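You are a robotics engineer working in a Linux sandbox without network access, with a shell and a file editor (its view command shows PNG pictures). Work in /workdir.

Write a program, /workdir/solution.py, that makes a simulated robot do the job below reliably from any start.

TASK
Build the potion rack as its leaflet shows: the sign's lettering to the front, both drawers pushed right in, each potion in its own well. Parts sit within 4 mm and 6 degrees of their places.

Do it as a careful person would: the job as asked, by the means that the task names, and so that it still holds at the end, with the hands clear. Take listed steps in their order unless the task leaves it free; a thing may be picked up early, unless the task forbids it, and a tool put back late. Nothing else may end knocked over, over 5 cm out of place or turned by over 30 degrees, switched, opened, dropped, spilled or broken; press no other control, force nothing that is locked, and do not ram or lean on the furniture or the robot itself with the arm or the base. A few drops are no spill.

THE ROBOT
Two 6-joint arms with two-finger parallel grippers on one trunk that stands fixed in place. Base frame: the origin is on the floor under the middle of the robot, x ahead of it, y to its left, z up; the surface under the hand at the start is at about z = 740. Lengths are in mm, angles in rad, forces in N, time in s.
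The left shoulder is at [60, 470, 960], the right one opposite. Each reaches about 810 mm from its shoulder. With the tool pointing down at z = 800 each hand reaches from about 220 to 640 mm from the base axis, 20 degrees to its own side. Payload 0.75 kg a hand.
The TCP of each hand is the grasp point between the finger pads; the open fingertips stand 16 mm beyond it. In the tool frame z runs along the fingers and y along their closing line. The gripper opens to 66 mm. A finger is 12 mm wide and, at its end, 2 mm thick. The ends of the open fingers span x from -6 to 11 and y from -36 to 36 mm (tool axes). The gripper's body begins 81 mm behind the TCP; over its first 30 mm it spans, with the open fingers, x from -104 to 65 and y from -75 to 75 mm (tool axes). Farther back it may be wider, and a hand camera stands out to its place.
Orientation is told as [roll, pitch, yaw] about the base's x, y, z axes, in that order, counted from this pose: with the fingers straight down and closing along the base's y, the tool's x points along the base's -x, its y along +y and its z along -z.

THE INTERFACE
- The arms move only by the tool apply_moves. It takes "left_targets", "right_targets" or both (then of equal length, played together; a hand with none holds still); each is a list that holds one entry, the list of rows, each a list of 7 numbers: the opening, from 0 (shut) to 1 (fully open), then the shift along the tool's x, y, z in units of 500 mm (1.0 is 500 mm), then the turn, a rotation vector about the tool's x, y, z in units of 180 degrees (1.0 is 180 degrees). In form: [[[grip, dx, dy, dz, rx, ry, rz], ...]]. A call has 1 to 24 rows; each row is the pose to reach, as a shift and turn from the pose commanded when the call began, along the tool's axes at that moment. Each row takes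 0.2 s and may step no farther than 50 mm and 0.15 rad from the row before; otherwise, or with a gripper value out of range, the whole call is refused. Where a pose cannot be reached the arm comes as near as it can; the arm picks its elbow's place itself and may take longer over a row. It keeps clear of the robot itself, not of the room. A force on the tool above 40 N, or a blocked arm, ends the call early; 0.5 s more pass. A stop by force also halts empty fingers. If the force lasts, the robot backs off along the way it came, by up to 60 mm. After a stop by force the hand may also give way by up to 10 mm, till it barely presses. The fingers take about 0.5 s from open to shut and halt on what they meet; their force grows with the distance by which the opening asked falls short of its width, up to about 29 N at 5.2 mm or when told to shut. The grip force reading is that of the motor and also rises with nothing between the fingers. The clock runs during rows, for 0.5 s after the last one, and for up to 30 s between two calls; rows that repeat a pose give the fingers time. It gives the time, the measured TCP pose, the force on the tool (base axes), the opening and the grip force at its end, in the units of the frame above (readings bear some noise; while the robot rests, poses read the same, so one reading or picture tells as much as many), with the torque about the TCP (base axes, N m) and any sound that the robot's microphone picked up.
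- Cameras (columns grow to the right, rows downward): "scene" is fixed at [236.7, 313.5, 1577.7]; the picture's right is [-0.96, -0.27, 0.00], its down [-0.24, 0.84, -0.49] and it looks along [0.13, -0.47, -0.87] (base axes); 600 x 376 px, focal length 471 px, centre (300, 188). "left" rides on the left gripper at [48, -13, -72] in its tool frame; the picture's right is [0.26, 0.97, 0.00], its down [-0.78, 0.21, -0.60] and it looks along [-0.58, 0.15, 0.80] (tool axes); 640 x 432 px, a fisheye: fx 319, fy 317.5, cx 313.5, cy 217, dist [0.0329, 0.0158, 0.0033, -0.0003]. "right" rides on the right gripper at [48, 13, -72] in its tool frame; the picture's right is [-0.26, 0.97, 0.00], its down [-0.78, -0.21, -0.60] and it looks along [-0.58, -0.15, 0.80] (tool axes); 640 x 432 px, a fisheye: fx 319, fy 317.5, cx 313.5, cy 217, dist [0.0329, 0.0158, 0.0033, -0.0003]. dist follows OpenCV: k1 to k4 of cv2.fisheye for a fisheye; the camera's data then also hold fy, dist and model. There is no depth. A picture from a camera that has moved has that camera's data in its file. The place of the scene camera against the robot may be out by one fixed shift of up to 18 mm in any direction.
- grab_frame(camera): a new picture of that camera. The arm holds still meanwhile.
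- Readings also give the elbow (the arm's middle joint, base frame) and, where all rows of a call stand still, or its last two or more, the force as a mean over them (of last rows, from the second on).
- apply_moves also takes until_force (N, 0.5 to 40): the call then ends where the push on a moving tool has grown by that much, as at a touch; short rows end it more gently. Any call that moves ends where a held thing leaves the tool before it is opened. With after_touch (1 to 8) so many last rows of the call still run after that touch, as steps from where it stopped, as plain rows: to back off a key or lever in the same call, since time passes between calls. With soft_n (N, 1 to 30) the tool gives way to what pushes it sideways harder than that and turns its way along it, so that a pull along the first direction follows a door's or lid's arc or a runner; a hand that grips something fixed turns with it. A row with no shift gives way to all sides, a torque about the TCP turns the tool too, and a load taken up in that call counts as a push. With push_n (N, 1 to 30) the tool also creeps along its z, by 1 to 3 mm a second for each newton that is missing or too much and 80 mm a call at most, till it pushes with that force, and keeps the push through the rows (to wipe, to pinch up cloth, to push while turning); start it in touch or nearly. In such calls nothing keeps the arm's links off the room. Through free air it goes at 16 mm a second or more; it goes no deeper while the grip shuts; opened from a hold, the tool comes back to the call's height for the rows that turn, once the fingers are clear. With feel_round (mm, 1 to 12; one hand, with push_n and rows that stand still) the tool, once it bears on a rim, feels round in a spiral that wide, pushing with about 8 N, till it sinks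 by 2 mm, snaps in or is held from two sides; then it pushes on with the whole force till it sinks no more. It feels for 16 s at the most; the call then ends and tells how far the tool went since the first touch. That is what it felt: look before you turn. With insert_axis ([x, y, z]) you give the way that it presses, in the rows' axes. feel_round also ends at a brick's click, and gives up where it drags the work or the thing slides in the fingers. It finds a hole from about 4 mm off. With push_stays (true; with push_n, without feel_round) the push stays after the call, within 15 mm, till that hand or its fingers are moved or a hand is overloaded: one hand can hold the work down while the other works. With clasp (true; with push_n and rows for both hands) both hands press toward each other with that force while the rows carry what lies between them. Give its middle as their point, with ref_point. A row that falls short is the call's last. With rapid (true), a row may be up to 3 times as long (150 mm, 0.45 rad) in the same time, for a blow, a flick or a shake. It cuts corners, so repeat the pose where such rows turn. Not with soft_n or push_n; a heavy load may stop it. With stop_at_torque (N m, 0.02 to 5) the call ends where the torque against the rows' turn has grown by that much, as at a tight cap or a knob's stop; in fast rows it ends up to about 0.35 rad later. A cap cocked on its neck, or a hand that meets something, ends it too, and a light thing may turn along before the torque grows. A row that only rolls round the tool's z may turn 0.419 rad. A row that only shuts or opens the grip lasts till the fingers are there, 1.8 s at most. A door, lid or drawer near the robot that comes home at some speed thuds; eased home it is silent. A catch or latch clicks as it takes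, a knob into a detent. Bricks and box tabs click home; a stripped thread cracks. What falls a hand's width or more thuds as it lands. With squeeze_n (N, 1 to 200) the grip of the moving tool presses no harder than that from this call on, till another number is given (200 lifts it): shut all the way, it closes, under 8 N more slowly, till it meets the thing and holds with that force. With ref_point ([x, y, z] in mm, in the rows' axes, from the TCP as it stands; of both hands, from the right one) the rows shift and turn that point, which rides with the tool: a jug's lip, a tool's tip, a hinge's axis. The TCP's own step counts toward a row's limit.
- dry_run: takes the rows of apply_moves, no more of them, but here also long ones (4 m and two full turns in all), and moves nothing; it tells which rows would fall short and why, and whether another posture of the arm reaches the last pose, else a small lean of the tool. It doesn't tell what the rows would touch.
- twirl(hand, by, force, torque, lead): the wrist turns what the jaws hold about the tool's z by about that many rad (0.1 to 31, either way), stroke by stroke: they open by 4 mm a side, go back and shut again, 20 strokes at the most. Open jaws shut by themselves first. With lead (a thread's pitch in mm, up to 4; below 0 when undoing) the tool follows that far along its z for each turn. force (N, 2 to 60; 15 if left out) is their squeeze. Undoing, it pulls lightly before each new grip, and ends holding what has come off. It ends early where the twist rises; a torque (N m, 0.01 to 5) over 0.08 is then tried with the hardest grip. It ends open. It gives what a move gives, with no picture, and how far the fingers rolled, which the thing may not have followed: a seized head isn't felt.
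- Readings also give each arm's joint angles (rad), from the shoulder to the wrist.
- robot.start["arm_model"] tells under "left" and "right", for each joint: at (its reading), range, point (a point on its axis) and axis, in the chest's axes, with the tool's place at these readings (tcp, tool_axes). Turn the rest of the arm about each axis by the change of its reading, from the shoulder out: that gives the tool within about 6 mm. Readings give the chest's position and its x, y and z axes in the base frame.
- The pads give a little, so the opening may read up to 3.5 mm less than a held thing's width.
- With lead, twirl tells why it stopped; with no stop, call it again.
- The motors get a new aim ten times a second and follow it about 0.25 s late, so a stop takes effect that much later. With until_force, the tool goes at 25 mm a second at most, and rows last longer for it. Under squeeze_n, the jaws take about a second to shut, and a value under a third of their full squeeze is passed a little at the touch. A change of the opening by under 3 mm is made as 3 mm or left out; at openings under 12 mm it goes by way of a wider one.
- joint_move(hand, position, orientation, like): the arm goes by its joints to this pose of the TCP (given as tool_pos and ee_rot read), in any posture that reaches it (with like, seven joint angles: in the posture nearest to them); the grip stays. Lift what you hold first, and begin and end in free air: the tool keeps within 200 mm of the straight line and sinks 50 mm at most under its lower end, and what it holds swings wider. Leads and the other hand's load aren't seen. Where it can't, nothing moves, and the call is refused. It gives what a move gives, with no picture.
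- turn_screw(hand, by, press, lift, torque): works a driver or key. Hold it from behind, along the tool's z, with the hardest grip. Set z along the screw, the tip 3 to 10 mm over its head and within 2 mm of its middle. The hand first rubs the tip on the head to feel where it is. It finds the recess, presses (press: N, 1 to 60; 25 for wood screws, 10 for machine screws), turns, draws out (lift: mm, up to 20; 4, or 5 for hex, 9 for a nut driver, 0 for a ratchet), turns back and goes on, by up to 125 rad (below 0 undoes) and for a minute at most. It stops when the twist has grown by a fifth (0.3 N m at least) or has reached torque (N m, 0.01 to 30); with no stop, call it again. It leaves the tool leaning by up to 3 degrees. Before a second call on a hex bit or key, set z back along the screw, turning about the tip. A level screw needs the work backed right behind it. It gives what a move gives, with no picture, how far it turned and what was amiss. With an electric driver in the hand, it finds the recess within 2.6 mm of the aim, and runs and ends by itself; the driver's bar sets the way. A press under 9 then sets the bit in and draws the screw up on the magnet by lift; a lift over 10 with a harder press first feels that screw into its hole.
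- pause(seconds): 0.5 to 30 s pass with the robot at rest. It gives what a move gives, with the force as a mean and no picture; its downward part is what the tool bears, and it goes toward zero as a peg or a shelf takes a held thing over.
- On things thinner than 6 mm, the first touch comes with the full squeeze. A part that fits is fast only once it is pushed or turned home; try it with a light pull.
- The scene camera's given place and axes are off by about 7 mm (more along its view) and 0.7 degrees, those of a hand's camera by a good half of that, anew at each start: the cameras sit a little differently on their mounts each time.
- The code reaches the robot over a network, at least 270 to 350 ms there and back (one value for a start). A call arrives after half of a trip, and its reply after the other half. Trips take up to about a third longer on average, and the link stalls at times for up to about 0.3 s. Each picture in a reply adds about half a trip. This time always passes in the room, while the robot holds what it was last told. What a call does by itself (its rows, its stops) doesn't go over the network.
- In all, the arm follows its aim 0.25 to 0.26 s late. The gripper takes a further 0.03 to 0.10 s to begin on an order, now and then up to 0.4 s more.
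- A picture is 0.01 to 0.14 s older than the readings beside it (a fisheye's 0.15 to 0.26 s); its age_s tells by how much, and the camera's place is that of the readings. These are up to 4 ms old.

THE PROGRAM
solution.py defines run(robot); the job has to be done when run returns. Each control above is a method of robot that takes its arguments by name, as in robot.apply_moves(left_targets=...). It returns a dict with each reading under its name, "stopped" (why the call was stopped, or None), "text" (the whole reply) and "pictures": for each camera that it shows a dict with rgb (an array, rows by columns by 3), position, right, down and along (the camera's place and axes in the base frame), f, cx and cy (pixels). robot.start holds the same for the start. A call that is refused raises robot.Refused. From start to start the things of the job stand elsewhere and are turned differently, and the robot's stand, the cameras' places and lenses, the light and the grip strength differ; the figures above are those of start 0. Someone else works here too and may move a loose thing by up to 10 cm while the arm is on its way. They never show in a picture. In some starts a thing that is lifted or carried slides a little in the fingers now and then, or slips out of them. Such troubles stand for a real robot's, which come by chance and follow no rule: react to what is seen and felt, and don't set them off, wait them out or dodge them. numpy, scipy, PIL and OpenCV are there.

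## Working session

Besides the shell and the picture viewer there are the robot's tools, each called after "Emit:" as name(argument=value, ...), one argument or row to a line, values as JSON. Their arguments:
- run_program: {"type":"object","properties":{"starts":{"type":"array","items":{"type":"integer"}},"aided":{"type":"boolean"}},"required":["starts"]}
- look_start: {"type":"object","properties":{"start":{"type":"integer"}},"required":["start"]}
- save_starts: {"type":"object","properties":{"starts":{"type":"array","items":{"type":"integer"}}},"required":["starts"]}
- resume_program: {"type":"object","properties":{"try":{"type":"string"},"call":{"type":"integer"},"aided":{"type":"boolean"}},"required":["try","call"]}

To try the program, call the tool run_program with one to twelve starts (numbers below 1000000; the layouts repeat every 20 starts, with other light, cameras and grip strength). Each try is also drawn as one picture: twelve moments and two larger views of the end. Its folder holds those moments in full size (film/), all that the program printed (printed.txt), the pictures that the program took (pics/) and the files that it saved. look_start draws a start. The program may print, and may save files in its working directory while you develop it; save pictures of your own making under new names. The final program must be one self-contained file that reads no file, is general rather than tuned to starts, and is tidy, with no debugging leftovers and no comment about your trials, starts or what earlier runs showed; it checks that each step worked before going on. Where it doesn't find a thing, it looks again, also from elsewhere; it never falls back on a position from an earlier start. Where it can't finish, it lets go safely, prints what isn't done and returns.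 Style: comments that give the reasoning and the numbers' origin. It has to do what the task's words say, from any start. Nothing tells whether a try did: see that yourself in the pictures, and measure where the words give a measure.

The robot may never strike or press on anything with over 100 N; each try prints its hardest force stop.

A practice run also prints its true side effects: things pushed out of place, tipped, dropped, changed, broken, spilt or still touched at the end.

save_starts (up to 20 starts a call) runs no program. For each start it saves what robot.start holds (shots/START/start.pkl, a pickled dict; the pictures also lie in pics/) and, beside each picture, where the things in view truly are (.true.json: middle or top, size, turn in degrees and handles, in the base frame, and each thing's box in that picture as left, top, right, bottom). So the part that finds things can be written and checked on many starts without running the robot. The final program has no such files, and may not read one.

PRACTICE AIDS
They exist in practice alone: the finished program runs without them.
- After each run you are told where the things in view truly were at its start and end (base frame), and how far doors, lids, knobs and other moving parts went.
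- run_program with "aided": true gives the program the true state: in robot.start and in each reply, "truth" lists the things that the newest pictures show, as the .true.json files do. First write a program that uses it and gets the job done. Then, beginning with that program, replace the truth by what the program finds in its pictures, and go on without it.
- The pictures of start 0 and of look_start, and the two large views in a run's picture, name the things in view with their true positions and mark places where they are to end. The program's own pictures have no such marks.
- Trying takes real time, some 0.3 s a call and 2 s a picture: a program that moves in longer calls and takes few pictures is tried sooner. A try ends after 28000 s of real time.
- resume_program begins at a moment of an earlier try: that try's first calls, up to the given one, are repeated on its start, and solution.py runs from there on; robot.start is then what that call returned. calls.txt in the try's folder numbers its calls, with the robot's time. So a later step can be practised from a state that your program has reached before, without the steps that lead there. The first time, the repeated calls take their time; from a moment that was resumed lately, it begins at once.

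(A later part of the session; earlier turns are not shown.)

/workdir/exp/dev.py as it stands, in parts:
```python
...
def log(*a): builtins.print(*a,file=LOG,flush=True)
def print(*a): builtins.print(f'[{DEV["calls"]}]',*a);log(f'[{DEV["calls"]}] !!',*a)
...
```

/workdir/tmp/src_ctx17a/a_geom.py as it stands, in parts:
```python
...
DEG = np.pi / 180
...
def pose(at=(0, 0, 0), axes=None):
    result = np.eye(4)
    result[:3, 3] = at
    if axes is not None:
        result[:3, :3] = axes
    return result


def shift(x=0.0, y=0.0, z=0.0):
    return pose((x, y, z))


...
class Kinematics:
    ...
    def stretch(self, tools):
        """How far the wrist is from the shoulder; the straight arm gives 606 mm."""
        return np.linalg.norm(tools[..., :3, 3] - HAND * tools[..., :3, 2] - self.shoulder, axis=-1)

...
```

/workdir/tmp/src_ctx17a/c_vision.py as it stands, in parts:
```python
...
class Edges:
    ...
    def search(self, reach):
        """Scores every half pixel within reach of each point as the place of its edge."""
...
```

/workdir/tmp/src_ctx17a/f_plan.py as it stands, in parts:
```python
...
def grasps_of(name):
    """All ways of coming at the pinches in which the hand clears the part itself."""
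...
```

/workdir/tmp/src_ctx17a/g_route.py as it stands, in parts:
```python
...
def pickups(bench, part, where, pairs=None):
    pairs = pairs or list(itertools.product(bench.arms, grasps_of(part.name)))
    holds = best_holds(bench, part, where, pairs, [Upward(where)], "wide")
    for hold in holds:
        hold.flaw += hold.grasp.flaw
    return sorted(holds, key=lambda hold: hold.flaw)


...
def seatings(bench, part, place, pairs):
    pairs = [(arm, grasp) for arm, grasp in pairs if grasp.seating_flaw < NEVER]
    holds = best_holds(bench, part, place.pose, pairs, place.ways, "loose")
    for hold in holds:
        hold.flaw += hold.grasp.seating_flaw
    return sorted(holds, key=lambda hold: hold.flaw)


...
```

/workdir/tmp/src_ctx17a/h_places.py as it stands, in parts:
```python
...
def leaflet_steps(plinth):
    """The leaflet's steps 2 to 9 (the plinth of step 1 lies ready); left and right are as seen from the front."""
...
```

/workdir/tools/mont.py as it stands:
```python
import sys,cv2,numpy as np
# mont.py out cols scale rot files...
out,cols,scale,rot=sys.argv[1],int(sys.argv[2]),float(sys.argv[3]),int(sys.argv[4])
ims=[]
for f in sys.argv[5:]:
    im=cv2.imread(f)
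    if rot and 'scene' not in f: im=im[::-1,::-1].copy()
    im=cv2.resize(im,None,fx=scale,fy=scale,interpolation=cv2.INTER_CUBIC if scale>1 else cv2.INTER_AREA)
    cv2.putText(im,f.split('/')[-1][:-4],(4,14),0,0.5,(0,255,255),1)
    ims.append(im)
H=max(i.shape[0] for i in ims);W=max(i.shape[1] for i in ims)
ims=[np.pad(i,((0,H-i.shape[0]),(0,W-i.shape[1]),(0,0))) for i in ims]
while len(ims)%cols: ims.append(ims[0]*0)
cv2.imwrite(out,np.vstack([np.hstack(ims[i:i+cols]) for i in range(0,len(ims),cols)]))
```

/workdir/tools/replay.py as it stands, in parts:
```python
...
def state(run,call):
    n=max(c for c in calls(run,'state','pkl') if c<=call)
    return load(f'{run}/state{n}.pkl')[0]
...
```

View /workdir/runs/061_start567/film.png

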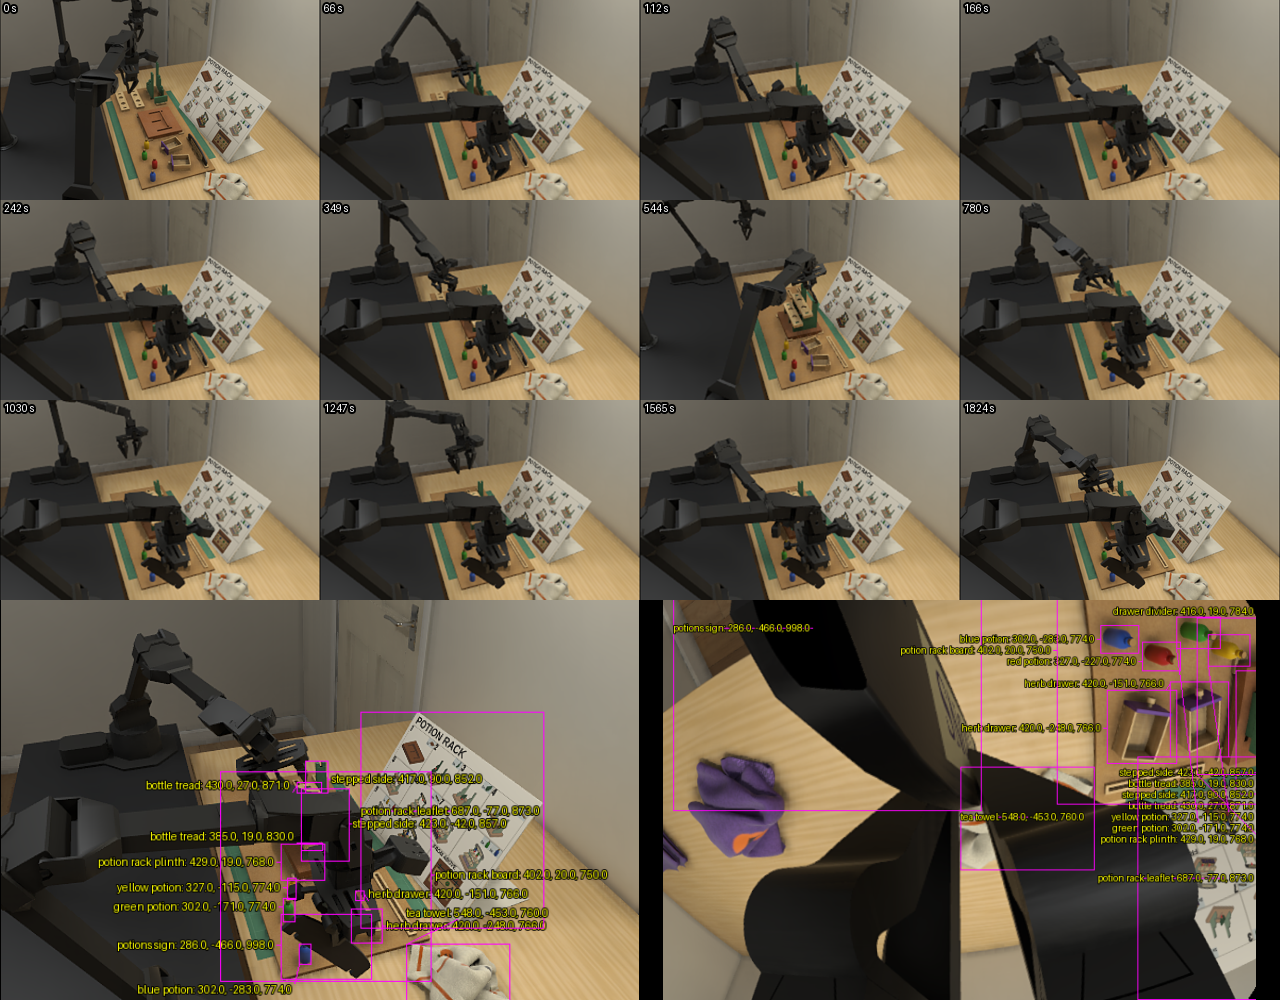

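```bash
cd /workdir && sed -n '234,237p;281,287p' runs/061_start567/calls.txt | cut -c1-260; ./py tools/mont.py tmp/m.png 3 0.5 0 runs/061_start567/fit0273.jpg runs/061_start567/fit0282.jpg runs/061_start567/fit0286.jpg; cat > tmp/rise.py <<'E'
import glob,re,numpy as np,collections
rows=[]
for f in sorted(glob.glob('runs/0[3-6]*/log.txt')):
    cur=None
    for l in open(f):
        m=re.search(r'\] seat (.*?) ([LR]) ([\d.]+) .* z\[(.*?)\] .*str(\d+)',l)
        if m: cur=[f[5:-8],m[1],m[2],float(m[3]),int(m[5]),m[4],-9,None];rows.append(cur);prev=None
        m=re.search(r'lean\d+ cmd\[(.*?)\] now\[(.*?)\].*depth (\S+)',l)
        if m and cur:
            d=float(m[3]);prev=d if prev is None else max(prev,d)
            c=np.array(m[1].split(),float);n=np.array(m[2].split(),float)
            if 'drawer' not in cur[1] and n[2]-c[2]>5: cur[6]=max(cur[6],prev-d)
        m=re.search(r'seating .* -> (\w+)',l)
        if m and cur: cur[7]=(cur[7] or '')+m[1][0];prev=None
for kind in ('side','divider','lower','upper','sign','potion'):
    R=[r for r in rows if kind in r[1]];s=np.array([r[4] for r in R]);print(kind,len(R),np.percentile(s,[0,25,50,75,90,100]))
for r in rows:
    if r[6]>2.5 or (r[4]>=578 and ('sign' in r[1] or 'upper' in r[1])): print(r)
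E
python3 tmp/rise.py
```

```text
234 466.1 s grab_frame
235 468.6 s apply_moves
236 470.0 s apply_moves
237 471.4 s apply_moves
281 535.3 s apply_moves
282 535.6 s grab_frame
283 541.0 s apply_moves
284 542.4 s apply_moves
285 544.1 s apply_moves
286 544.4 s grab_frame
287 546.5 s apply_moves
side 286 [342.  475.  498.5 528.  542.  604. ]
divider 136 [387.  443.  496.  534.  557.5 586. ]
lower 126 [416.   521.   551.5  569.75 579.   601.  ]
upper 114 [488.   561.25 583.   593.   606.   619.  ]
sign 136 [475.   536.75 559.5  576.25 585.5  607.  ]
potion 436 [279.   481.75 513.   537.25 548.5  587.  ]
['030_start207', 'upper tread', 'L', 0.4, 585, ' 0 -3 -10', -9, None]
['030_start207', 'upper tread', 'L', 0.4, 585, ' 0 -3 -10', -9, None]
['030_start207', 'upper tread', 'L', 0.4, 585, ' 0 -3 -10', -9, 'T']
['030_start210', 'upper tread', 'R', 0.6, 600, ' 0  1 -10', -9, 'T']
['030_start210', 'sign', 'R', 1.1, 591, ' 0 5 -9', -9, 'T']
['032_start15', 'upper tread', 'L', 10.0, 612, '-0 -3 -9', -9, 'T']
['032_start19', 'upper tread', 'R', 0.7, 583, ' 0  1 -10', -9, None]
['032_start19', 'upper tread', 'R', 0.8, 583, ' 0  1 -10', -9, None]
['032_start19', 'upper tread', 'R', 2.0, 598, ' -0  0 -10', -9, None]
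['032_start19', 'upper tread', 'R', 1.1, 586, ' 0  1 -10', -9, 'F']
['032_start19', 'upper tread', 'R', 0.8, 580, ' 0  1 -10', -9, None]
['033_start301', 'upper tread', 'R', 0.8, 588, ' -0  1 -10', -9, 'T']
['033_start301', 'sign', 'R', 1.4, 582, '-0 5 -9', -9, 'T']
['033_start303', 'upper tread', 'L', 2.0, 579, ' 0 -4 -9', -9, 'T']
['033_start305', 'upper tread', 'L', 2.5, 594, ' 0 -4 -9', -9, 'T']
['033_start306', 'upper tread', 'L', 10.8, 609, '-0 -3 -9', -9, 'T']
['033_start306', 'sign', 'L', 3.4, 605, '-1 -9 -5', -9, None]
['033_start306', 'sign', 'L', 3.1, 603, '-1 -9 -5', -9, 'T']
['033_start319', 'upper tread', 'R', 0.7, 585, ' 0  1 -10', -9, 'T']
['034_start3', 'divider', 'L', 0.7, 527, ' 5 0 -9', 9.200000000000001, 'FT']
['035_start15', 'upper tread', 'L', 10.8, 612, '-0 -3 -9', -9, None]
['035_start15', 'upper tread', 'L', 10.8, 606, '-0 -3 -9', -9, 'T']
['035_start19', 'upper tread', 'R', 0.7, 583, ' 0  1 -10', -9, 'T']
['037_start307', 'upper tread', 'L', 0.4, 583, ' 0 -3 -10', -9, 'T']
['037_start310', 'upper tread', 'R', 0.6, 593, ' 0  1 -10', -9, 'T']
['037_start310', 'sign', 'R', 1.2, 586, ' 0 5 -9', -9, 'T']
['037_start311', 'divider', 'L', 2.9, 577, ' 5 0 -9', 9.399999999999999, 'T']
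['037_start311', 'upper tread', 'L', 1.8, 607, ' 0 -4 -9', -9, 'T']
['037_start315', 'upper tread', 'L', 10.5, 596, '-0 -3 -9', 20.1, 'F']
['037_start316', 'upper tread', 'L', 1.5, 581, ' 0 -4 -9', -9, 'T']
['037_start317', 'upper tread', 'L', 1.6, 594, ' 0 -4 -9', -9, 'T']
['037_start317', 'sign', 'R', 1.1, 579, '-0 5 -9', -9, 'T']
['038_start326', 'upper tread', 'L', 10.5, 610, '-0 -3 -9', -9, 'T']
['038_start326', 'sign', 'L', 3.4, 606, '-1 -9 -5', -9, 'T']
['038_start337', 'upper tread', 'L', 1.6, 590, ' 0 -4 -9', -9, 'T']
['046_start441', 'sign', 'R', 1.4, 578, '-0 5 -9', -9, None]
['046_start450', 'sign', 'R', 1.2, 591, ' 0 5 -9', -9, None]
['046_start450', 'sign', 'L', 4.5, 607, '-0 -9 -5', -9, 'F']
['046_start450', 'sign', 'L', 4.2, 595, '-0 -9 -3', -9, 'T']
['047_start510', 'upper tread', 'R', 0.6, 591, ' 0  1 -10', -9, 'T']
['047_start510', 'sign', 'R', 1.2, 585, ' 0 5 -9', -9, 'T']
['047_start511', 'upper tread', 'L', 1.9, 616, ' 0 -4 -9', -9, 'T']
['047_start512', 'upper tread', 'L', 9.8, 598, '-0 -3 -9', -9, 'T']
['047_start515', 'upper tread', 'L', 9.8, 602, '-0 -3 -9', -9, 'T']
['047_start516', 'upper tread', 'L', 1.5, 587, ' 0 -4 -9', -9, 'T']
['047_start517', 'upper tread', 'L', 1.6, 592, ' 0 -4 -9', -9, 'T']
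['047_start517', 'sign', 'R', 1.1, 578, '-0 5 -9', -9, 'T']
['047_start519', 'upper tread', 'R', 0.7, 583, ' 0  1 -10', -9, 'T']
['047_start519', 'sign', 'R', 1.5, 578, '-0 5 -9', -9, None]
['047_start519', 'sign', 'R', 1.5, 578, '-0 5 -9', -9, None]
['047_start519', 'sign', 'R', 1.5, 578, '-0 5 -9', -9, None]
['047_start519', 'sign', 'R', 1.5, 578, '-0 5 -9', -9, None]
['047_start519', 'sign', 'R', 1.5, 579, '-0 5 -9', -9, 'T']
['048_start315', 'upper tread', 'L', 11.8, 602, '-0 -3 -9', -9, 'T']
['048_start516', 'upper tread', 'L', 1.5, 584, ' 0 -4 -9', -9, 'T']
['048_start519', 'upper tread', 'R', 0.7, 583, ' 0  1 -10', -9, 'T']
['048_start521', 'upper tread', 'R', 0.8, 582, ' -0  1 -10', -9, 'T']
['049_start524', 'upper tread', 'L', 0.5, 584, ' -0 -3 -10', -9, None]
['049_start524', 'upper tread', 'L', 0.4, 583, ' 0 -3 -10', -9, 'T']
['049_start525', 'upper tread', 'L', 2.4, 597, ' 0 -4 -9', -9, 'T']
['049_start526', 'upper tread', 'L', 10.4, 609, '-0 -3 -9', -9, 'T']
['049_start526', 'sign', 'L', 3.4, 604, '-1 -9 -5', -9, 'T']
['049_start527', 'upper tread', 'L', 0.4, 594, ' -0 -3 -10', -9, 'T']
['049_start530', 'upper tread', 'R', 0.7, 596, ' 0  1 -10', -9, 'T']
['049_start530', 'sign', 'R', 1.2, 589, ' 0 5 -9', -9, 'T']
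['049_start531', 'upper tread', 'L', 1.8, 619, ' 0 -4 -9', -9, 'T']
['051_start535', 'upper tread', 'L', 11.1, 607, '-0 -3 -9', -9, None]
['051_start536', 'upper tread', 'L', 1.4, 583, ' 0 -4 -9', -9, 'T']
['051_start537', 'upper tread', 'L', 1.6, 589, ' 0 -4 -9', -9, 'T']
['051_start539', 'upper tread', 'R', 0.7, 585, ' 0  1 -10', -9, 'T']
['051_start541', 'upper tread', 'R', 0.8, 583, ' -0  1 -10', -9, 'T']
['051_start541', 'sign', 'R', 1.3, 579, '-0 5 -9', -9, 'T']
['052_start539', 'sign', 'L', 2.7, 588, '-0 -9 -5', -9, 'T']
['059_start546', 'upper tread', 'L', 10.2, 606, '-0 -3 -9', -9, 'T']
['059_start546', 'sign', 'L', 3.4, 601, '-1 -9 -5', -9, 'T']
['059_start547', 'upper tread', 'L', 0.4, 583, ' 0 -3 -10', -9, 'T']
['059_start547', 'sign', 'R', 3.9, 585, '-0 5 -9', 21.6, 'F']
['059_start550', 'upper tread', 'R', 0.6, 599, ' 0  1 -10', -9, 'T']
['059_start550', 'sign', 'R', 1.2, 593, ' 0 5 -9', -9, 'F']
['059_start551', 'upper tread', 'L', 1.8, 612, ' 0 -4 -9', -9, 'T']
['059_start552', 'upper tread', 'L', 9.9, 594, '-0 -3 -9', -9, 'T']
['059_start555', 'upper tread', 'L', 10.4, 606, '-0 -3 -9', 15.7, 'FT']
['059_start556', 'upper tread', 'L', 1.4, 585, ' 0 -4 -9', -9, 'T']
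['061_start557', 'upper tread', 'L', 1.6, 593, ' 0 -4 -9', -9, 'T']
['061_start559', 'upper tread', 'R', 0.7, 585, ' 0  1 -10', -9, 'T']
['061_start563', 'upper tread', 'L', 2.0, 578, ' 0 -4 -9', -9, 'T']
['061_start564', 'upper tread', 'L', 0.5, 580, ' -0 -3 -10', -9, None]
['061_start564', 'upper tread', 'L', 0.5, 580, ' -0 -3 -10', -9, 'T']
['061_start565', 'upper tread', 'L', 2.6, 593, ' 0 -4 -9', -9, 'F']
['061_start565', 'upper tread', 'L', 2.3, 581, ' 0 -5 -9', -9, None]
['061_start565', 'upper tread', 'L', 2.6, 586, ' 0 -5 -9', -9, 'T']
['061_start566', 'upper tread', 'L', 9.8, 607, '-0 -3 -9', -9, 'T']
['061_start566', 'sign', 'L', 3.4, 603, '-1 -9 -5', -9, 'T']
['061_start567', 'upper tread', 'L', 0.4, 592, ' -0 -3 -10', -9, 'T']
['061_start567', 'sign', 'R', 4.0, 583, ' 0 5 -9', 42.9, 'FF']
['061_start567', 'sign', 'R', 3.9, 582, ' 1 4 -9', -9, None]
```

View /workdir/tmp/m.png

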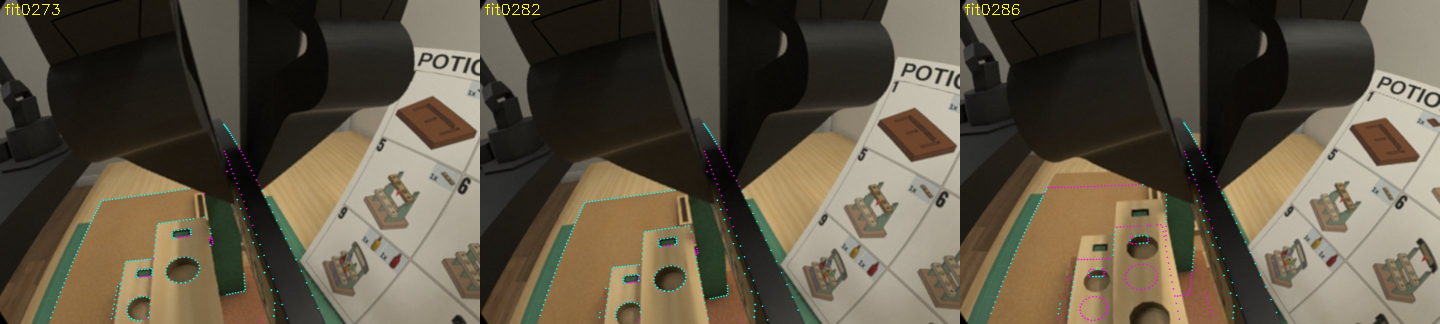

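```bash
cd /workdir && sed -n '15,125p' src/g_route.py; sed -n '138,162p' src/a_geom.py
```

```text
class Hold:
    """An arm with a grasp. The part is relabelled by twin, one of its symmetries; way is how it is fitted in.

    skew is the tool's departure from the grasp before the fingers shut.
    """

    def __init__(self, flaw, arm, grasp, twin=np.eye(4), way=None, skew=np.eye(4)):
        self.flaw, self.arm, self.grasp, self.twin, self.way, self.skew = flaw, arm, grasp, twin, way, skew


def can_shut(arm, grasp, tool, obstacles):
    """Whether nothing, such as a rail beside the part, comes between it and a finger."""
    return crowding(arm, int(grasp.width), [tool], obstacles) < np.inf


def best_holds(bench, part, where, pairs, ways, opening):
    """For each pair of arm and grasp, the best twin and way at this pose of the part; best first.

    A way's steps are displacements, in the part's axes: the hand carries the part through them, and it
    comes or goes with open fingers at the last one.
    """
    obstacles, holds = bench.obstacles(part), []
    options = list(itertools.product(symmetries_of(part.name), ways))
    twins = np.array([twin for twin, _ in options])
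    passing = np.array([[where @ step for step in way.steps] for _, way in options])
    backs = np.array([shift(z=-back) for back in (0, 25, STAND_OFF)])
    for arm, grasp in pairs:
        tools = twins @ grasp.tool
        carried = passing @ tools[:, None]
        free = carried[:, -1:] @ backs
        flaws = posture_flaw(arm, np.concatenate([free, carried[:, :-1]], 1))
        flaws = (flaws.max(1) + flaws[:, 0]) / 2
        flaws += [way.flaw(arm, apply(twin, grasp.pinch)) + part.failures[arm, way] for twin, way in options]
        best = Hold(np.inf, arm, grasp)
        for k in np.argsort(flaws)[:12]:
            if flaws[k] < best.flaw - 0.1:
                flaw = flaws[k] + crowding(arm, getattr(grasp, opening), free[k], obstacles)
                if flaw < best.flaw:
                    flaw += crowding(arm, int(grasp.width), carried[k, :-1], obstacles) / 2
                if flaw < best.flaw and can_shut(arm, grasp, free[k, 0], obstacles):
                    best = Hold(flaw, arm, grasp, *options[k])
        if best.flaw < np.inf:
            best.flaw += 1.5 * part.failures[arm, grasp]
            holds.append(best)
    return sorted(holds, key=lambda hold: hold.flaw)


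class Upward:
    def __init__(self, where):
        self.steps = [inv(where) @ shift(z=LIFT) @ where, np.eye(4)]

    def flaw(self, arm, pinch):
        return 0.0


def pickups(bench, part, where, pairs=None):
    pairs = pairs or list(itertools.product(bench.arms, grasps_of(part.name)))
    holds = best_holds(bench, part, where, pairs, [Upward(where)], "wide")
    for hold in holds:
        hold.flaw += hold.grasp.flaw
    return sorted(holds, key=lambda hold: hold.flaw)


def awkward_pickup(bench, part, where, count=30000):
    """For a part that lies where the usual grasps can't get at it: the best of many drawn round them, or None.

    The fingers open less and may come askew, as the pads square the part up when they shut.
    """
    def strays(*deviations):
        twists = RANDOM.normal(0, deviations, (count, 6)) * (1, 1, 1, DEG, DEG, DEG)
        return twists, np.array([shift(*PINCH) @ from_twist(twist) @ shift(*-PINCH) for twist in twists])

    obstacles = bench.obstacles(part)
    usual, twins = RANDOM.choice(grasps_of(part.name), count), RANDOM.choice(symmetries_of(part.name), count)
    squared = np.array([grasp.tool for grasp in usual]) @ strays(14, 0, 4, 0, 6, 0)[1]
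    angles, skews = strays(0, 0, 0, 13, 0, 7)
    tools = where @ twins @ squared @ skews
    passing = np.stack([tools @ shift(z=-back) for back in (0, 25, STAND_OFF)] + [shift(z=LIFT) @ tools], 1)
    flaws = np.array([posture_flaw(arm, passing).max(1) for arm in bench.arms]) + ((angles / (10 * DEG)) ** 2).sum(1)
    flaws[:, tools[:, 2, 2] > 0] = np.inf
    best = Hold(np.inf, None, None)
    for side, k in zip(*np.unravel_index(np.argsort(flaws, None), flaws.shape)):
        arm, grasp = bench.arms[side], Grasp(squared[k], usual[k].width, usual[k].flaw, usual[k].seating_flaw)
        grasp.wide -= 5
        if flaws[side, k] >= best.flaw:
            break
        if gets_round(part.shape, grasp, skews[k]):
            raised_tools = shift(z=1.5) @ passing[k, :3]  # the soft arm may rest its fingertips on what is under them
            flaw = flaws[side, k] + crowding(arm, grasp.wide, raised_tools, obstacles)
            if flaw < best.flaw and can_shut(arm, grasp, raised_tools[0], obstacles):
                best = Hold(flaw, arm, grasp, twins[k], skew=skews[k])
    return best if best.arm else None


def possible_drags(bench, part):
    """The shifts by which a low part can slide. It rides up a slope of 2.5 in 6, but not up a step or out of a slot."""
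    def room(drag):
        """With the part 3 mm up, what it lies on doesn't count."""
        return np.array([gap(part.shape, shift(*drag + 3 * EZ) @ part.pose, body.shape, body.pose)
                         for body in bench.obstacles(part)])

    needed = np.minimum(room(0 * EX), 2) - 1.5
    is_low = apply(part.pose, part.shape.corners)[:, 2].min() < BOARD_LEVEL + PLINTH_TOP + 5
    for angle in range(0, 360 * bool(is_low and needed.min() > -6), 30):
        drag, step = 0 * EX, 6 * rot(EZ * angle * DEG) @ EX
        for mm in range(6, 121, 6):
            drag = next((ahead for up in (0, 1.2, 2.5) if (room(ahead := drag + step + up * EZ) > needed).all()), None)
            if drag is None:
                break
            if mm in (18, 36, 66, 120):

    def jacobian(self, q):
        """The tool's twist, in its own axes, for each joint's turn."""
        points, axes, tool = self.frames(q)
        return np.hstack([np.cross(axes, tool[:3, 3] - points) @ tool[:3, :3], axes @ tool[:3, :3]]).T

    def stretch(self, tools):
        """How far the wrist is from the shoulder; the straight arm gives 606 mm."""
        return np.linalg.norm(tools[..., :3, 3] - HAND * tools[..., :3, 2] - self.shoulder, axis=-1)

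    def joints(self, tools):
        """The elbow-up joint angles for one pose or a stack of poses."""
        wrist = tools[..., :3, 3] - HAND * tools[..., :3, 2] - self.shoulder
        heading = np.arctan2(wrist[..., 1], wrist[..., 0])
        cosine = ((wrist ** 2).sum(-1) - UPPER_ARM ** 2 - FOREARM ** 2) / (2 * UPPER_ARM * FOREARM)
        bend = np.arccos(np.clip(cosine, -1, 1))
        lean = (np.arctan2(np.hypot(wrist[..., 0], wrist[..., 1]), wrist[..., 2])
                - np.arctan2(FOREARM * np.sin(bend), UPPER_ARM + FOREARM * np.cos(bend)))
        (ch, sh), (cp, sp) = ((np.cos(angle), np.sin(angle)) for angle in (heading, lean + bend))
        forearm_axes = np.stack([ch * cp, sh * cp, -sp, -sh, ch, 0 * ch, ch * sp, sh * sp, cp], -1)
        hand = forearm_axes.reshape(*heading.shape, 3, 3) @ tools[..., :3, :3]
        sign = self.hand_sign
        return np.stack([sign * heading, lean - UPPER_ARM_KINK, bend + UPPER_ARM_KINK,
                         sign * np.arctan2(hand[..., 1, 2], hand[..., 0, 2]),
                         np.arccos(np.clip(hand[..., 2, 2], -1, 1)),
```

```bash
cd /workdir && sed -n '150,302p' src/g_route.py; cat tmp/sim.py | head -70; ls runs/061_start567/state*
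```

```text
    """
    obstacles, best = bench.obstacles(part), (np.inf, None, None)
    for drag in useful_drags(bench, part):
        steps = STAND_OFF * EZ, *np.linspace(4 * EZ, drag + 4 * EZ, 4)
        for ahead in 0, 35, 70:
            above = apply(part.pose, part.shape.wires.mean(0)) + ahead * unit(drag) + 200 * EZ
            depth = part.shape.cast(apply(inv(part.pose), above), -part.pose[2:3, :3])[0][0]
            tilts = RANDOM.uniform(-0.85, 0.85, (120 * (depth < np.inf), 3)) * (1, 1, 0)
            for arm, tilt, yaw in itertools.product(bench.arms, tilts, range(0, 360, 30)):
                tool = pose(above - depth * EZ, rot(tilt) @ rot(EZ * yaw * DEG) @ FINGERS_DOWN) @ shift(*-FINGERTIPS)
                tools = np.array([shift(*step) @ tool for step in steps])
                flaw = posture_flaw(arm, tools).max() + 10 * tilt @ tilt + ahead / 50
                if flaw < best[0]:
                    flaw += crowding(arm, 0, tools, obstacles) + crowding(arm, PEEP, tools[:1], obstacles)
                    best = cheapest([best, (flaw, arm, tool)])
        if best[1]:
            return *best[1:], drag
    return None, None, None


def seatings(bench, part, place, pairs):
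    pairs = [(arm, grasp) for arm, grasp in pairs if grasp.seating_flaw < NEVER]
    holds = best_holds(bench, part, place.pose, pairs, place.ways, "loose")
    for hold in holds:
        hold.flaw += hold.grasp.seating_flaw
    return sorted(holds, key=lambda hold: hold.flaw)


def meeting(bench, part, giver, taker, twin):
    """The best pose of the part in the air for passing it on, with its flaw; None if the hands would clash."""
    given, taken = giver.grasp.tool, twin @ taker.grasp.tool
    hands = [hand_shape(hold.arm.kinematics.hand_sign, hold.grasp.wide) for hold in (giver, taker)]
    room = min(gap(hands[0], given @ shift(z=-a), hands[1], taken @ shift(z=-b)) for a, b in ((0, 0), (25, 0), (0, 25)))
    if room < 12 or given[:3, 2] @ taken[:3, 2] > 0.45:
        return None
    # The hands come from their own sides. The turn about the line between them and the place are free.
    across = unit(given[:3, 2] - taken[:3, 2]) * giver.arm.kinematics.hand_sign
    other = unit(np.cross(across, np.roll(given[:3, 1], 1) + 0.1 * given[:3, 0]))
    centred = inv(pose((given[:3, 3] + taken[:3, 3]) / 2, np.column_stack([other, across, np.cross(other, across)])))
    wheres = np.array([shift(x, y, z) @ turn(EX, roll) @ turn(EY, angle) @ centred
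                       for x, y, z, roll, angle in itertools.product((300, 360, 420), (-60, 0, 60), (900, 950, 1000),
                                                                     (-25, 0, 25), range(0, 360, 30))])
    flaws = (wheres[:, 2, 3] - 900) / 500 + (max(20 - room, 0) / 5) ** 2
    for hold, tool in (giver, given), (taker, taken):
        flaws = flaws + np.maximum(*(posture_flaw(hold.arm, wheres @ tool @ shift(z=-back)) for back in (0, STAND_OFF)))
    for k in np.argsort(flaws)[:60]:
        moving = [(part.shape, wheres[k])] + [(hand, wheres[k] @ tool @ shift(z=-back))
                                              for hand, tool in zip(hands, (given, taken)) for back in (0, STAND_OFF)]
        if flaws[k] < np.inf and all(gap(*mover, body.shape, body.pose) >= FAR
                                     for mover in moving for body in bench.obstacles(part)):
            return flaws[k], wheres[k]
    return None


def free_spots(bench, part, rest=RESTS[0]):
    """Poses on the board that leave the part well clear of all else, the handiest first."""
    yaws = {"tread": (0, 30, 60, 90, 120, 150), "potion": (0,)}.get(part.kind, (0, 45, -45, 90, -90))
    rest = shift(z=-apply(rest, part.shape.corners)[:, 2].min()) @ rest
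    spots = [bench.board.pose @ shift(x, y) @ turn(EZ, yaw) @ rest
             for x in range(-155, 0, 15) for y in range(-300, 301, 30) for yaw in yaws]
    spots.sort(key=lambda spot: np.hypot(spot[0, 3] - 330, spot[1, 3]))
    board = bench.board.shape
    for spot in spots:
        corners = apply(inv(bench.board.pose) @ spot, part.shape.corners)[:, :2]
        if ((corners > board.low[:2] + 3) & (corners < board.high[:2] - 3)).all() and all(
                gap(part.shape, spot, body.shape, body.pose) > 18 for body in bench.things[1:] if body is not part):
            if gap(part.shape, shift(z=4) @ spot, board, bench.board.pose) > 3.9:
                yield spot


class Route:
    """The next moves for a part: its first hold, then straight to its seat, to the other hand or to a spot."""

    def __init__(self, flaw, first, seat=None, taker=None, meeting=None, spot=None):
        self.flaw, self.first, self.seat, self.taker, self.meeting, self.spot = flaw, first, seat, taker, meeting, spot


def direct_route(firsts, seats):
    seat_of = {(seat.arm, seat.grasp): seat for seat in seats}
    routes = [Route(first.flaw + seat.flaw, first, seat=seat) for first in firsts
              if (seat := seat_of.get((first.arm, first.grasp)))]
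    return min(routes, key=lambda route: route.flaw, default=Route(np.inf, None))


def route_by_spot(bench, part, firsts, seats, best):
    """Improves on the best route by setting the part down and taking it anew."""
    def leg(holds, spot):
        before = {(hold.arm, hold.grasp): hold for hold in holds}
        options = [(there.flaw + before[there.arm, there.grasp].flaw, before[there.arm, there.grasp], there.twin)
                   for there in pickups(bench, part, spot, list(before))]
        return cheapest(options, (np.inf, None, None))

    if part.kind in STANDS_ALONE and best.flaw > firsts[0].flaw + seats[0].flaw + 3:
        firsts, seats = ([hold for arm in bench.arms for hold in [h for h in holds if h.arm is arm][:count]]
                         for holds, count in ((firsts, 8 if best.first else 40), (seats, 8)))
        for count, spot in enumerate(free_spots(bench, part)):
            if count >= (30 if best.first else 150):
                break
            flaw, first, twin = leg(firsts, spot)
            if flaw + seats[0].flaw + 3 < best.flaw and (flaw := flaw + leg(seats, spot)[0] + 3) < best.flaw:
                best = Route(flaw, first, spot=spot @ twin)
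    return best


def route_by_hands(bench, part, firsts, seats, best):
    """Improves on the best route by passing the part to the other hand. That counts as a larger flaw than a spot."""
    pairs = sorted((first.flaw + seat.flaw + 4, k, n) for k, first in enumerate(firsts[:150])
                   for n, seat in enumerate(seats) if first.arm is not seat.arm)
    twins, met = symmetries_of(part.name), 0
    for flaw, k, n in pairs[:3000]:
        for twin in twins[::max(len(twins) // 4, 1)] if flaw < best.flaw and met < 25 else ():
            found = meeting(bench, part, firsts[k], seats[n], twin)
            met += found is not None
            if found and flaw + found[0] < best.flaw:
                taker = Hold(0.0, seats[n].arm, seats[n].grasp, twin)
                best = Route(flaw + found[0], firsts[k], taker=taker, meeting=found[1])
    return best


def best_route(bench, part, firsts, seats):
    best = route_by_spot(bench, part, firsts, seats, direct_route(firsts, seats))
    return route_by_hands(bench, part, firsts, seats, best)


def relay_route(bench, part, firsts, seats):
    """The last resort: the other hand takes the part anyhow, so long as a route leads on from there."""
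    best, met = Route(np.inf, None), 0
    takers = [(first, Hold(first.flaw + grasp.flaw + 1.5 * part.failures[arm, grasp], arm, grasp, twin))
              for first in firsts[:12] for arm in bench.arms if arm is not first.arm
              for grasp in grasps_of(part.name) for twin in symmetries_of(part.name)[:2]]
    for k in np.argsort([taker.flaw for _, taker in takers] + RANDOM.uniform(0, 2, len(takers)))[:1500]:
        first, taker = takers[k]
        found = meeting(bench, part, first, taker, taker.twin)
        if found and taker.flaw + found[0] + 4 < best.flaw:
            flaw, met = found[0] + 4 + best_route(bench, part, [taker], seats).flaw, met + 1
            if flaw < best.flaw:
                best = Route(flaw, first, taker=taker, meeting=found[1])
            if met >= (6 if best.first else 25):
                break
    return best


def plan_route(bench, part, place):
    """The best route from where the part is, lying or held, or None."""
    pairs = list(itertools.product(bench.arms, grasps_of(part.name)))
    held = [(arm, arm.grasp) for arm in bench.arms if arm.held is part]
    firsts = [Hold(0.0, *pair) for pair in held] or pickups(bench, part, part.pose)
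    seats = seatings(bench, part, place, pairs + held)
    for plan in (best_route, relay_route) if firsts and seats else ():
        route = plan(bench, part, firsts, seats)
        if route.first:
            return route
    return None
"""Whole job with perfect kinematics and no pictures: tests the planners."""
import sys,re,glob
src=''.join(re.sub(r'^from [a-y]_\w+ import \*\n+','',open(f).read(),flags=re.M)+'\n' for f in sorted(glob.glob('/workdir/src/[a-y]_*.py')))
exec(compile(src,'sol','exec'))
import pickle,json,time
np.set_printoptions(precision=1,suppress=True,linewidth=200)
KIND={'stepped side':'side','drawer divider':'divider','bottle tread':'tread','herb drawer':'drawer','potions sign':'sign'}
def truthpose(t): return shift(t['centre'][0],t['centre'][1],t['foot_top_z'][0])@turn(EZ,t['yaw']+90)
def tw(T): t=to_twist(T);return np.r_[t[:3],t[3:]/DEG]
class Fake:
    def __init__(s,st): s.start=pickle.load(open(f'/workdir/shots/{st}/start.pkl','rb'))
def truth(st):
    th={}
    for c in ['scene','left','right']:
        for t in json.load(open(f'/workdir/shots/{st}/pics/000_{c}.true.json'))['things']: th[(t['name'],tuple(t['centre']))]=t
    return list(th.values())
def setup(st):
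    b=Bench(Fake(st));parts=[]
    for t in truth(st):
        n=KIND.get(t['name'],t['name'])
        if n=='potion rack plinth': b.plinth.local=truthpose(t)
        elif n in SHAPES: p=Part(n);p.lay(truthpose(t),.3,.3);parts.append(p)
    if not any(p.name=='divider' for p in parts): p=Part('divider');p.lay(b.plinth.pose@shift(60,148,0),.5,.5);parts.append(p)
    b.parts=parts;b.missing=[];return b
OUT=[]
sits_from_two_sides=lambda b,p,pl:True
def _play(self,postures,force=None,**k):
    self.q=np.array(postures[-1]);self.read=self.kinematics.tool(self.q);self.hand.local=self.error.true_pose(self.q)
    if not self.held: self.width=self.opening;self.set_fingers(self.width)
Arm.play=_play;Arm.resync=lambda s:None
def _grip(self,o):
    self.opening=o;self.width=o if o else max(getattr(self,'want',1)-1,0);self.set_fingers(self.width)
Arm.grip=_grip
_close=close_on
def close_on(b,p,h): h.arm.want=h.grasp.width;return _close(b,p,h)
def _look(self,arm,part=None,picture=None):
    self.astray=False
    if part: part.support=(50,1.0)
    if part:
        v=self.view(arm,self.robot.start['pictures'][arm.name]);e=Edges(v,self.bodies,self.things);w=np.minimum(e.contrast/4,1)**2
        n=w[e.owner==self.bodies.index(part)].sum();m=w[np.isin(e.owner,[self.bodies.index(x) for x in self.landmarks])].sum()
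        part.seen=n>=10;OUT.append(f'{n:.0f}/{m:.0f}')
Bench.look=_look
def _run(self):
    self.land=None
    for d in (self.way.before(20),self.way.entry,self.way.end):
        self.arm.play([self.arm.error.joints_for(self.tool(d))]);self.bench.look(self.arm,self.part)
    return True
Seating.run=_run
def desc(h,where=None):
    g=h.grasp;s=f"{h.arm.name[0].upper()} {h.flaw:.1f} p{g.pinch.round()}"
    if where is not None:
        T=where@h.twin@g.tool;s+=f" z{(T[:3,2]*10).round()} c{(T[:3,0]*10).round()} s{h.arm.kinematics.stretch(T):.0f}"
    return re.sub(' +',' ',s.replace('. ',' ').replace('.]',']').replace('-0 ','0 ').replace('[ ','['))
def announce(name,fn):
    old=globals()[name]
    def new(*a,**k):
        OUT.append(fn(*a,**k));return old(*a,**k)
    globals()[name]=new
announce('pick_up',lambda b,p,h:f'PICK {desc(h,p.pose)}')
announce('seat',lambda b,p,h,pl:f'SEAT {desc(h,pl.pose)}')
announce('hand_over',lambda b,p,g,t,m:f'HANDOVER {desc(t,m)}')
announce('put_down',lambda b,a,s:f'PUT {tw(inv(b.plinth.pose)@s)[[0,1,5]]}')
announce('push_drawer',lambda b,d,pl:'PUSH')
def simulate(b,verbose=True):
    import os
    steps=leaflet_steps(b.plinth);res=[]
    for step in steps[:int(os.environ.get("N",9))]:
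        for _ in step:
            t=time.time();OUT.clear();before=[p for p in step if not p.part]
runs/061_start567/state133.pkl
runs/061_start567/state135.pkl
runs/061_start567/state164.pkl
runs/061_start567/state166.pkl
runs/061_start567/state196.pkl
runs/061_start567/state198.pkl
runs/061_start567/state286.pkl
runs/061_start567/state305.pkl
runs/061_start567/state319.pkl
runs/061_start567/state375.pkl
runs/061_start567/state421.pkl
runs/061_start567/state43.pkl
runs/061_start567/state45.pkl
runs/061_start567/state8.pkl
runs/061_start567/state82.pkl
runs/061_start567/state84.pkl
```

```bash
cd /workdir && cat > tmp/opts.py <<'E'
from replay import *
np.set_printoptions(precision=1,suppress=True,linewidth=200)
import sys
b=state(sys.argv[1],int(sys.argv[2]));title=sys.argv[3]
steps=leaflet_steps(b.plinth);places={p.title:p for s in steps for p in s}
for p in b.parts:
    if p.place: p.place=places[p.place.title];p.place.part=p
pl=places[title];part=[p for p in b.parts if p.name==pl.name and not p.place][0]
for a in b.arms: print(a.name,a.error.state[12:15],a.error.state[:6]/DEG)
pairs=list(itertools.product(b.arms,grasps_of(part.name)))
F={(h.arm,h.grasp):h for h in pickups(b,part,part.pose)}
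S=seatings(b,part,pl,pairs)
for h in S[:16]:
    f=F.get((h.arm,h.grasp));T=pl.pose@h.twin@h.grasp.tool
    st=lambda T:h.arm.kinematics.stretch(shift(*-h.arm.error.state[12:15])@T)
    print(h.arm.name,'seat %.1f pick %.1f'%(h.flaw,f.flaw if f else np.inf),h.grasp.pinch,T[:3,2],T[:3,0],'str %.0f'%st(T),h.way.entry[1])
E
./py tmp/opts.py runs/061_start567 198 sign; tail -12 tmp/sim.py; grep -c . tmp/old.s; grep -i "sign" tmp/old.s | cut -c1-170
```

```text
left [ 10.4 -24.5  -0.9] [ 0.4 -0.3  0.1 -0.2 -1.4 -0.4]
right [  3.3 -26.5  -0.2] [-1.4 -0.4 -0.   3.1 -2.2 -1.3]
left seat 1.1 pick inf [ 0.  0. 27.] [-0.  -0.7 -0.7] [ 0.   0.7 -0.7] str 535 2.5
left seat 1.2 pick inf [ 0.  0. 27.] [-0.  -0.7 -0.7] [-0.  -0.7  0.7] str 530 2.5
right seat 1.2 pick inf [ 0.  0. 27.] [ 0.   0.7 -0.7] [-0.  -0.7 -0.7] str 562 -2.5
right seat 1.2 pick inf [ 0.  0. 27.] [ 0.   0.7 -0.7] [0.  0.7 0.7] str 557 -2.5
left seat 1.3 pick inf [ 0.  0. 27.] [-0.  -0.5 -0.9] [-0.  -0.9  0.5] str 564 2.5
left seat 1.4 pick inf [ 0.  0. 27.] [-0.  -0.5 -0.9] [ 0.   0.9 -0.5] str 570 2.5
left seat 1.8 pick inf [ 0. 24. 26.] [-0.  -0.5 -0.9] [ 0.   0.9 -0.5] str 555 2.5
right seat 1.9 pick inf [  0. -24.  26.] [ 0.   0.7 -0.7] [-0.  -0.7 -0.7] str 547 -2.5
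left seat 1.9 pick inf [  0. -24.  26.] [-0.  -0.7 -0.7] [ 0.   0.7 -0.7] str 549 2.5
left seat 1.9 pick inf [ 0. 24. 26.] [-0.  -0.7 -0.7] [ 0.   0.7 -0.7] str 522 2.5
left seat 1.9 pick inf [ 0. 24. 26.] [-0.  -0.5 -0.9] [-0.  -0.9  0.5] str 549 2.5
right seat 1.9 pick inf [  0. -24.  26.] [ 0.   0.7 -0.7] [0.  0.7 0.7] str 543 -2.5
left seat 1.9 pick inf [ 0. 24. 26.] [-0.  -0.7 -0.7] [-0.  -0.7  0.7] str 517 2.5
left seat 1.9 pick inf [  0. -24.  26.] [-0.  -0.7 -0.7] [-0.  -0.7  0.7] str 544 2.5
right seat 2.1 pick inf [  0. -24.  26.] [ 0.   0.9 -0.5] [-0.  -0.5 -0.9] str 520 -2.5
left seat 2.1 pick inf [ 0. 24. 26.] [-0.  -0.9 -0.5] [ 0.   0.5 -0.9] str 496 2.5
                except Mishap as e: OUT.append(f'!!MISHAP {e}');[get_clear(b,a) for a in b.arms]
                except Stuck as e: OUT.append(f'!!STUCK {e}');break
                if any(p.part for p in before): break
            done=[p for p in before if p.part]
            if not done:
                pl=before[0];p=next((a.held for a in b.arms if a.held),None) or next(p for p in b.parts if p.name==pl.name and not p.place)
                for a in b.arms: a.held=None
                p.lay(pl.pose,.3,.3);settle_in(p,pl);done=[pl];OUT.append('!!FORCED')
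            print(f'{done[0].title:13s} {time.time()-t:3.0f}s',*OUT,flush=True)
if __name__=='__main__':
    for st in map(int,sys.argv[1:]):
        b=setup(st);print('--- start',st,b.plinth.pose[:2,3],len(b.parts));simulate(b)
260
sign PICK R 0.3 p[0 0 27] z[ 0 3 -10] c[ 0 -10 -3] s467 SEAT R 1.0 p[0 0 27] z[ 0 3 -10] c[ 0 -10 -3] s537 
sign PICK R 0.3 p[0 0 27] z[0 5 -9] c[0 -9 -5] s515 SEAT R 1.5 p[0 0 27] z[0 5 -9] c[0 -9 -5] s570 
sign PICK R 0.3 p[0 0 27] z[0 5 -9] c[0 -9 -5] s511 SEAT R 1.1 p[0 0 27] z[0 5 -9] c[0 -9 -5] s546 
sign PICK R 0.6 p[ 0 -24 26] z[ 0 3 -10] c[0 10 3] s544 HANDOVER L 0.0 p[0 24 26] z[0 -6 -8] c[0 8 -6] s535 SEAT L 2.1 p[0 24 26] z[0 -9 -5] c[0 5 -9] s534 
sign PICK R 0.8 p[ 0 -24 26] z[ 0 3 -10] c[0 10 3] s563 HANDOVER L 0.0 p[0 24 26] z[0 -6 -8] c[0 8 -6] s535 SEAT L 2.1 p[0 24 26] z[0 -9 -5] c[0 5 -9] s513 
sign PICK R 0.6 p[ 0 -24 26] z[ 0 3 -10] c[0 10 3] s544 HANDOVER L 0.0 p[0 24 26] z[0 -6 -8] c[0 8 -6] s535 SEAT L 2.1 p[0 24 26] z[0 -9 -5] c[0 5 -9] s534 
sign PICK R 2.4 p[ 0 -48 25] z[ 0 3 -10] c[0 10 3] s584 HANDOVER L 0.0 p[0 24 26] z[0 -6 -8] c[0 8 -6] s528 SEAT L 2.9 p[0 24 26] z[0 -9 -5] c[0 5 -9] s578 
sign PICK R 0.3 p[0 0 27] z[0 5 -9] c[0 -9 -5] s490 SEAT R 3.0 p[0 0 27] z[0 5 -9] c[0 -9 -5] s590 
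sign PICK R 0.3 p[0 0 27] z[0 5 -9] c[0 -9 -5] s511 SEAT R 1.1 p[0 0 27] z[0 5 -9] c[0 -9 -5] s546 
sign PICK R 0.8 p[ 0 -24 26] z[ 0 3 -10] c[0 10 3] s563 HANDOVER L 0.0 p[0 24 26] z[0 -6 -8] c[0 8 -6] s535 SEAT L 2.1 p[0 24 26] z[0 -9 -5] c[0 5 -9] s513 
sign PICK R 0.3 p[0 0 27] z[0 5 -9] c[0 -9 -5] s515 SEAT R 1.5 p[0 0 27] z[0 5 -9] c[0 -9 -5] s570 
sign PICK R 0.3 p[0 0 27] z[0 5 -9] c[0 -9 -5] s475 SEAT R 1.1 p[0 0 27] z[0 5 -9] c[0 -9 -5] s558 
sign PICK R 0.3 p[0 0 27] z[0 5 -9] c[0 -9 -5] s466 SEAT R 1.1 p[0 0 27] z[0 5 -9] c[0 -9 -5] s530 
sign PICK R 0.7 p[ 0 -24 26] z[ 0 3 -10] c[0 10 3] s518 HANDOVER L 0.0 p[0 24 26] z[0 -6 -8] c[0 8 -6] s547 SEAT L 2.1 p[0 24 26] z[0 -9 -5] c[0 5 -9] s468 
sign PICK R 0.3 p[0 0 27] z[0 5 -9] c[0 -9 -5] s515 SEAT R 1.5 p[0 0 27] z[0 5 -9] c[0 -9 -5] s570 
sign PICK R 0.3 p[0 0 27] z[0 5 -9] c[0 -9 -5] s466 SEAT R 1.1 p[0 0 27] z[0 5 -9] c[0 -9 -5] s530 
sign PICK R 0.3 p[0 0 27] z[0 5 -9] c[0 -9 -5] s476 SEAT R 1.1 p[0 0 27] z[0 5 -9] c[0 -9 -5] s559 
sign PICK R 0.3 p[0 0 27] z[0 5 -9] c[0 -9 -5] s476 SEAT R 1.1 p[0 0 27] z[0 5 -9] c[0 -9 -5] s559 
sign PICK R 0.3 p[0 0 27] z[0 5 -9] c[0 -9 -5] s511 SEAT R 1.1 p[0 0 27] z[0 5 -9] c[0 -9 -5] s546 
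sign PICK R 0.3 p[0 0 27] z[0 5 -9] c[0 -9 -5] s515 SEAT R 1.5 p[0 0 27] z[0 5 -9] c[0 -9 -5] s570 
```

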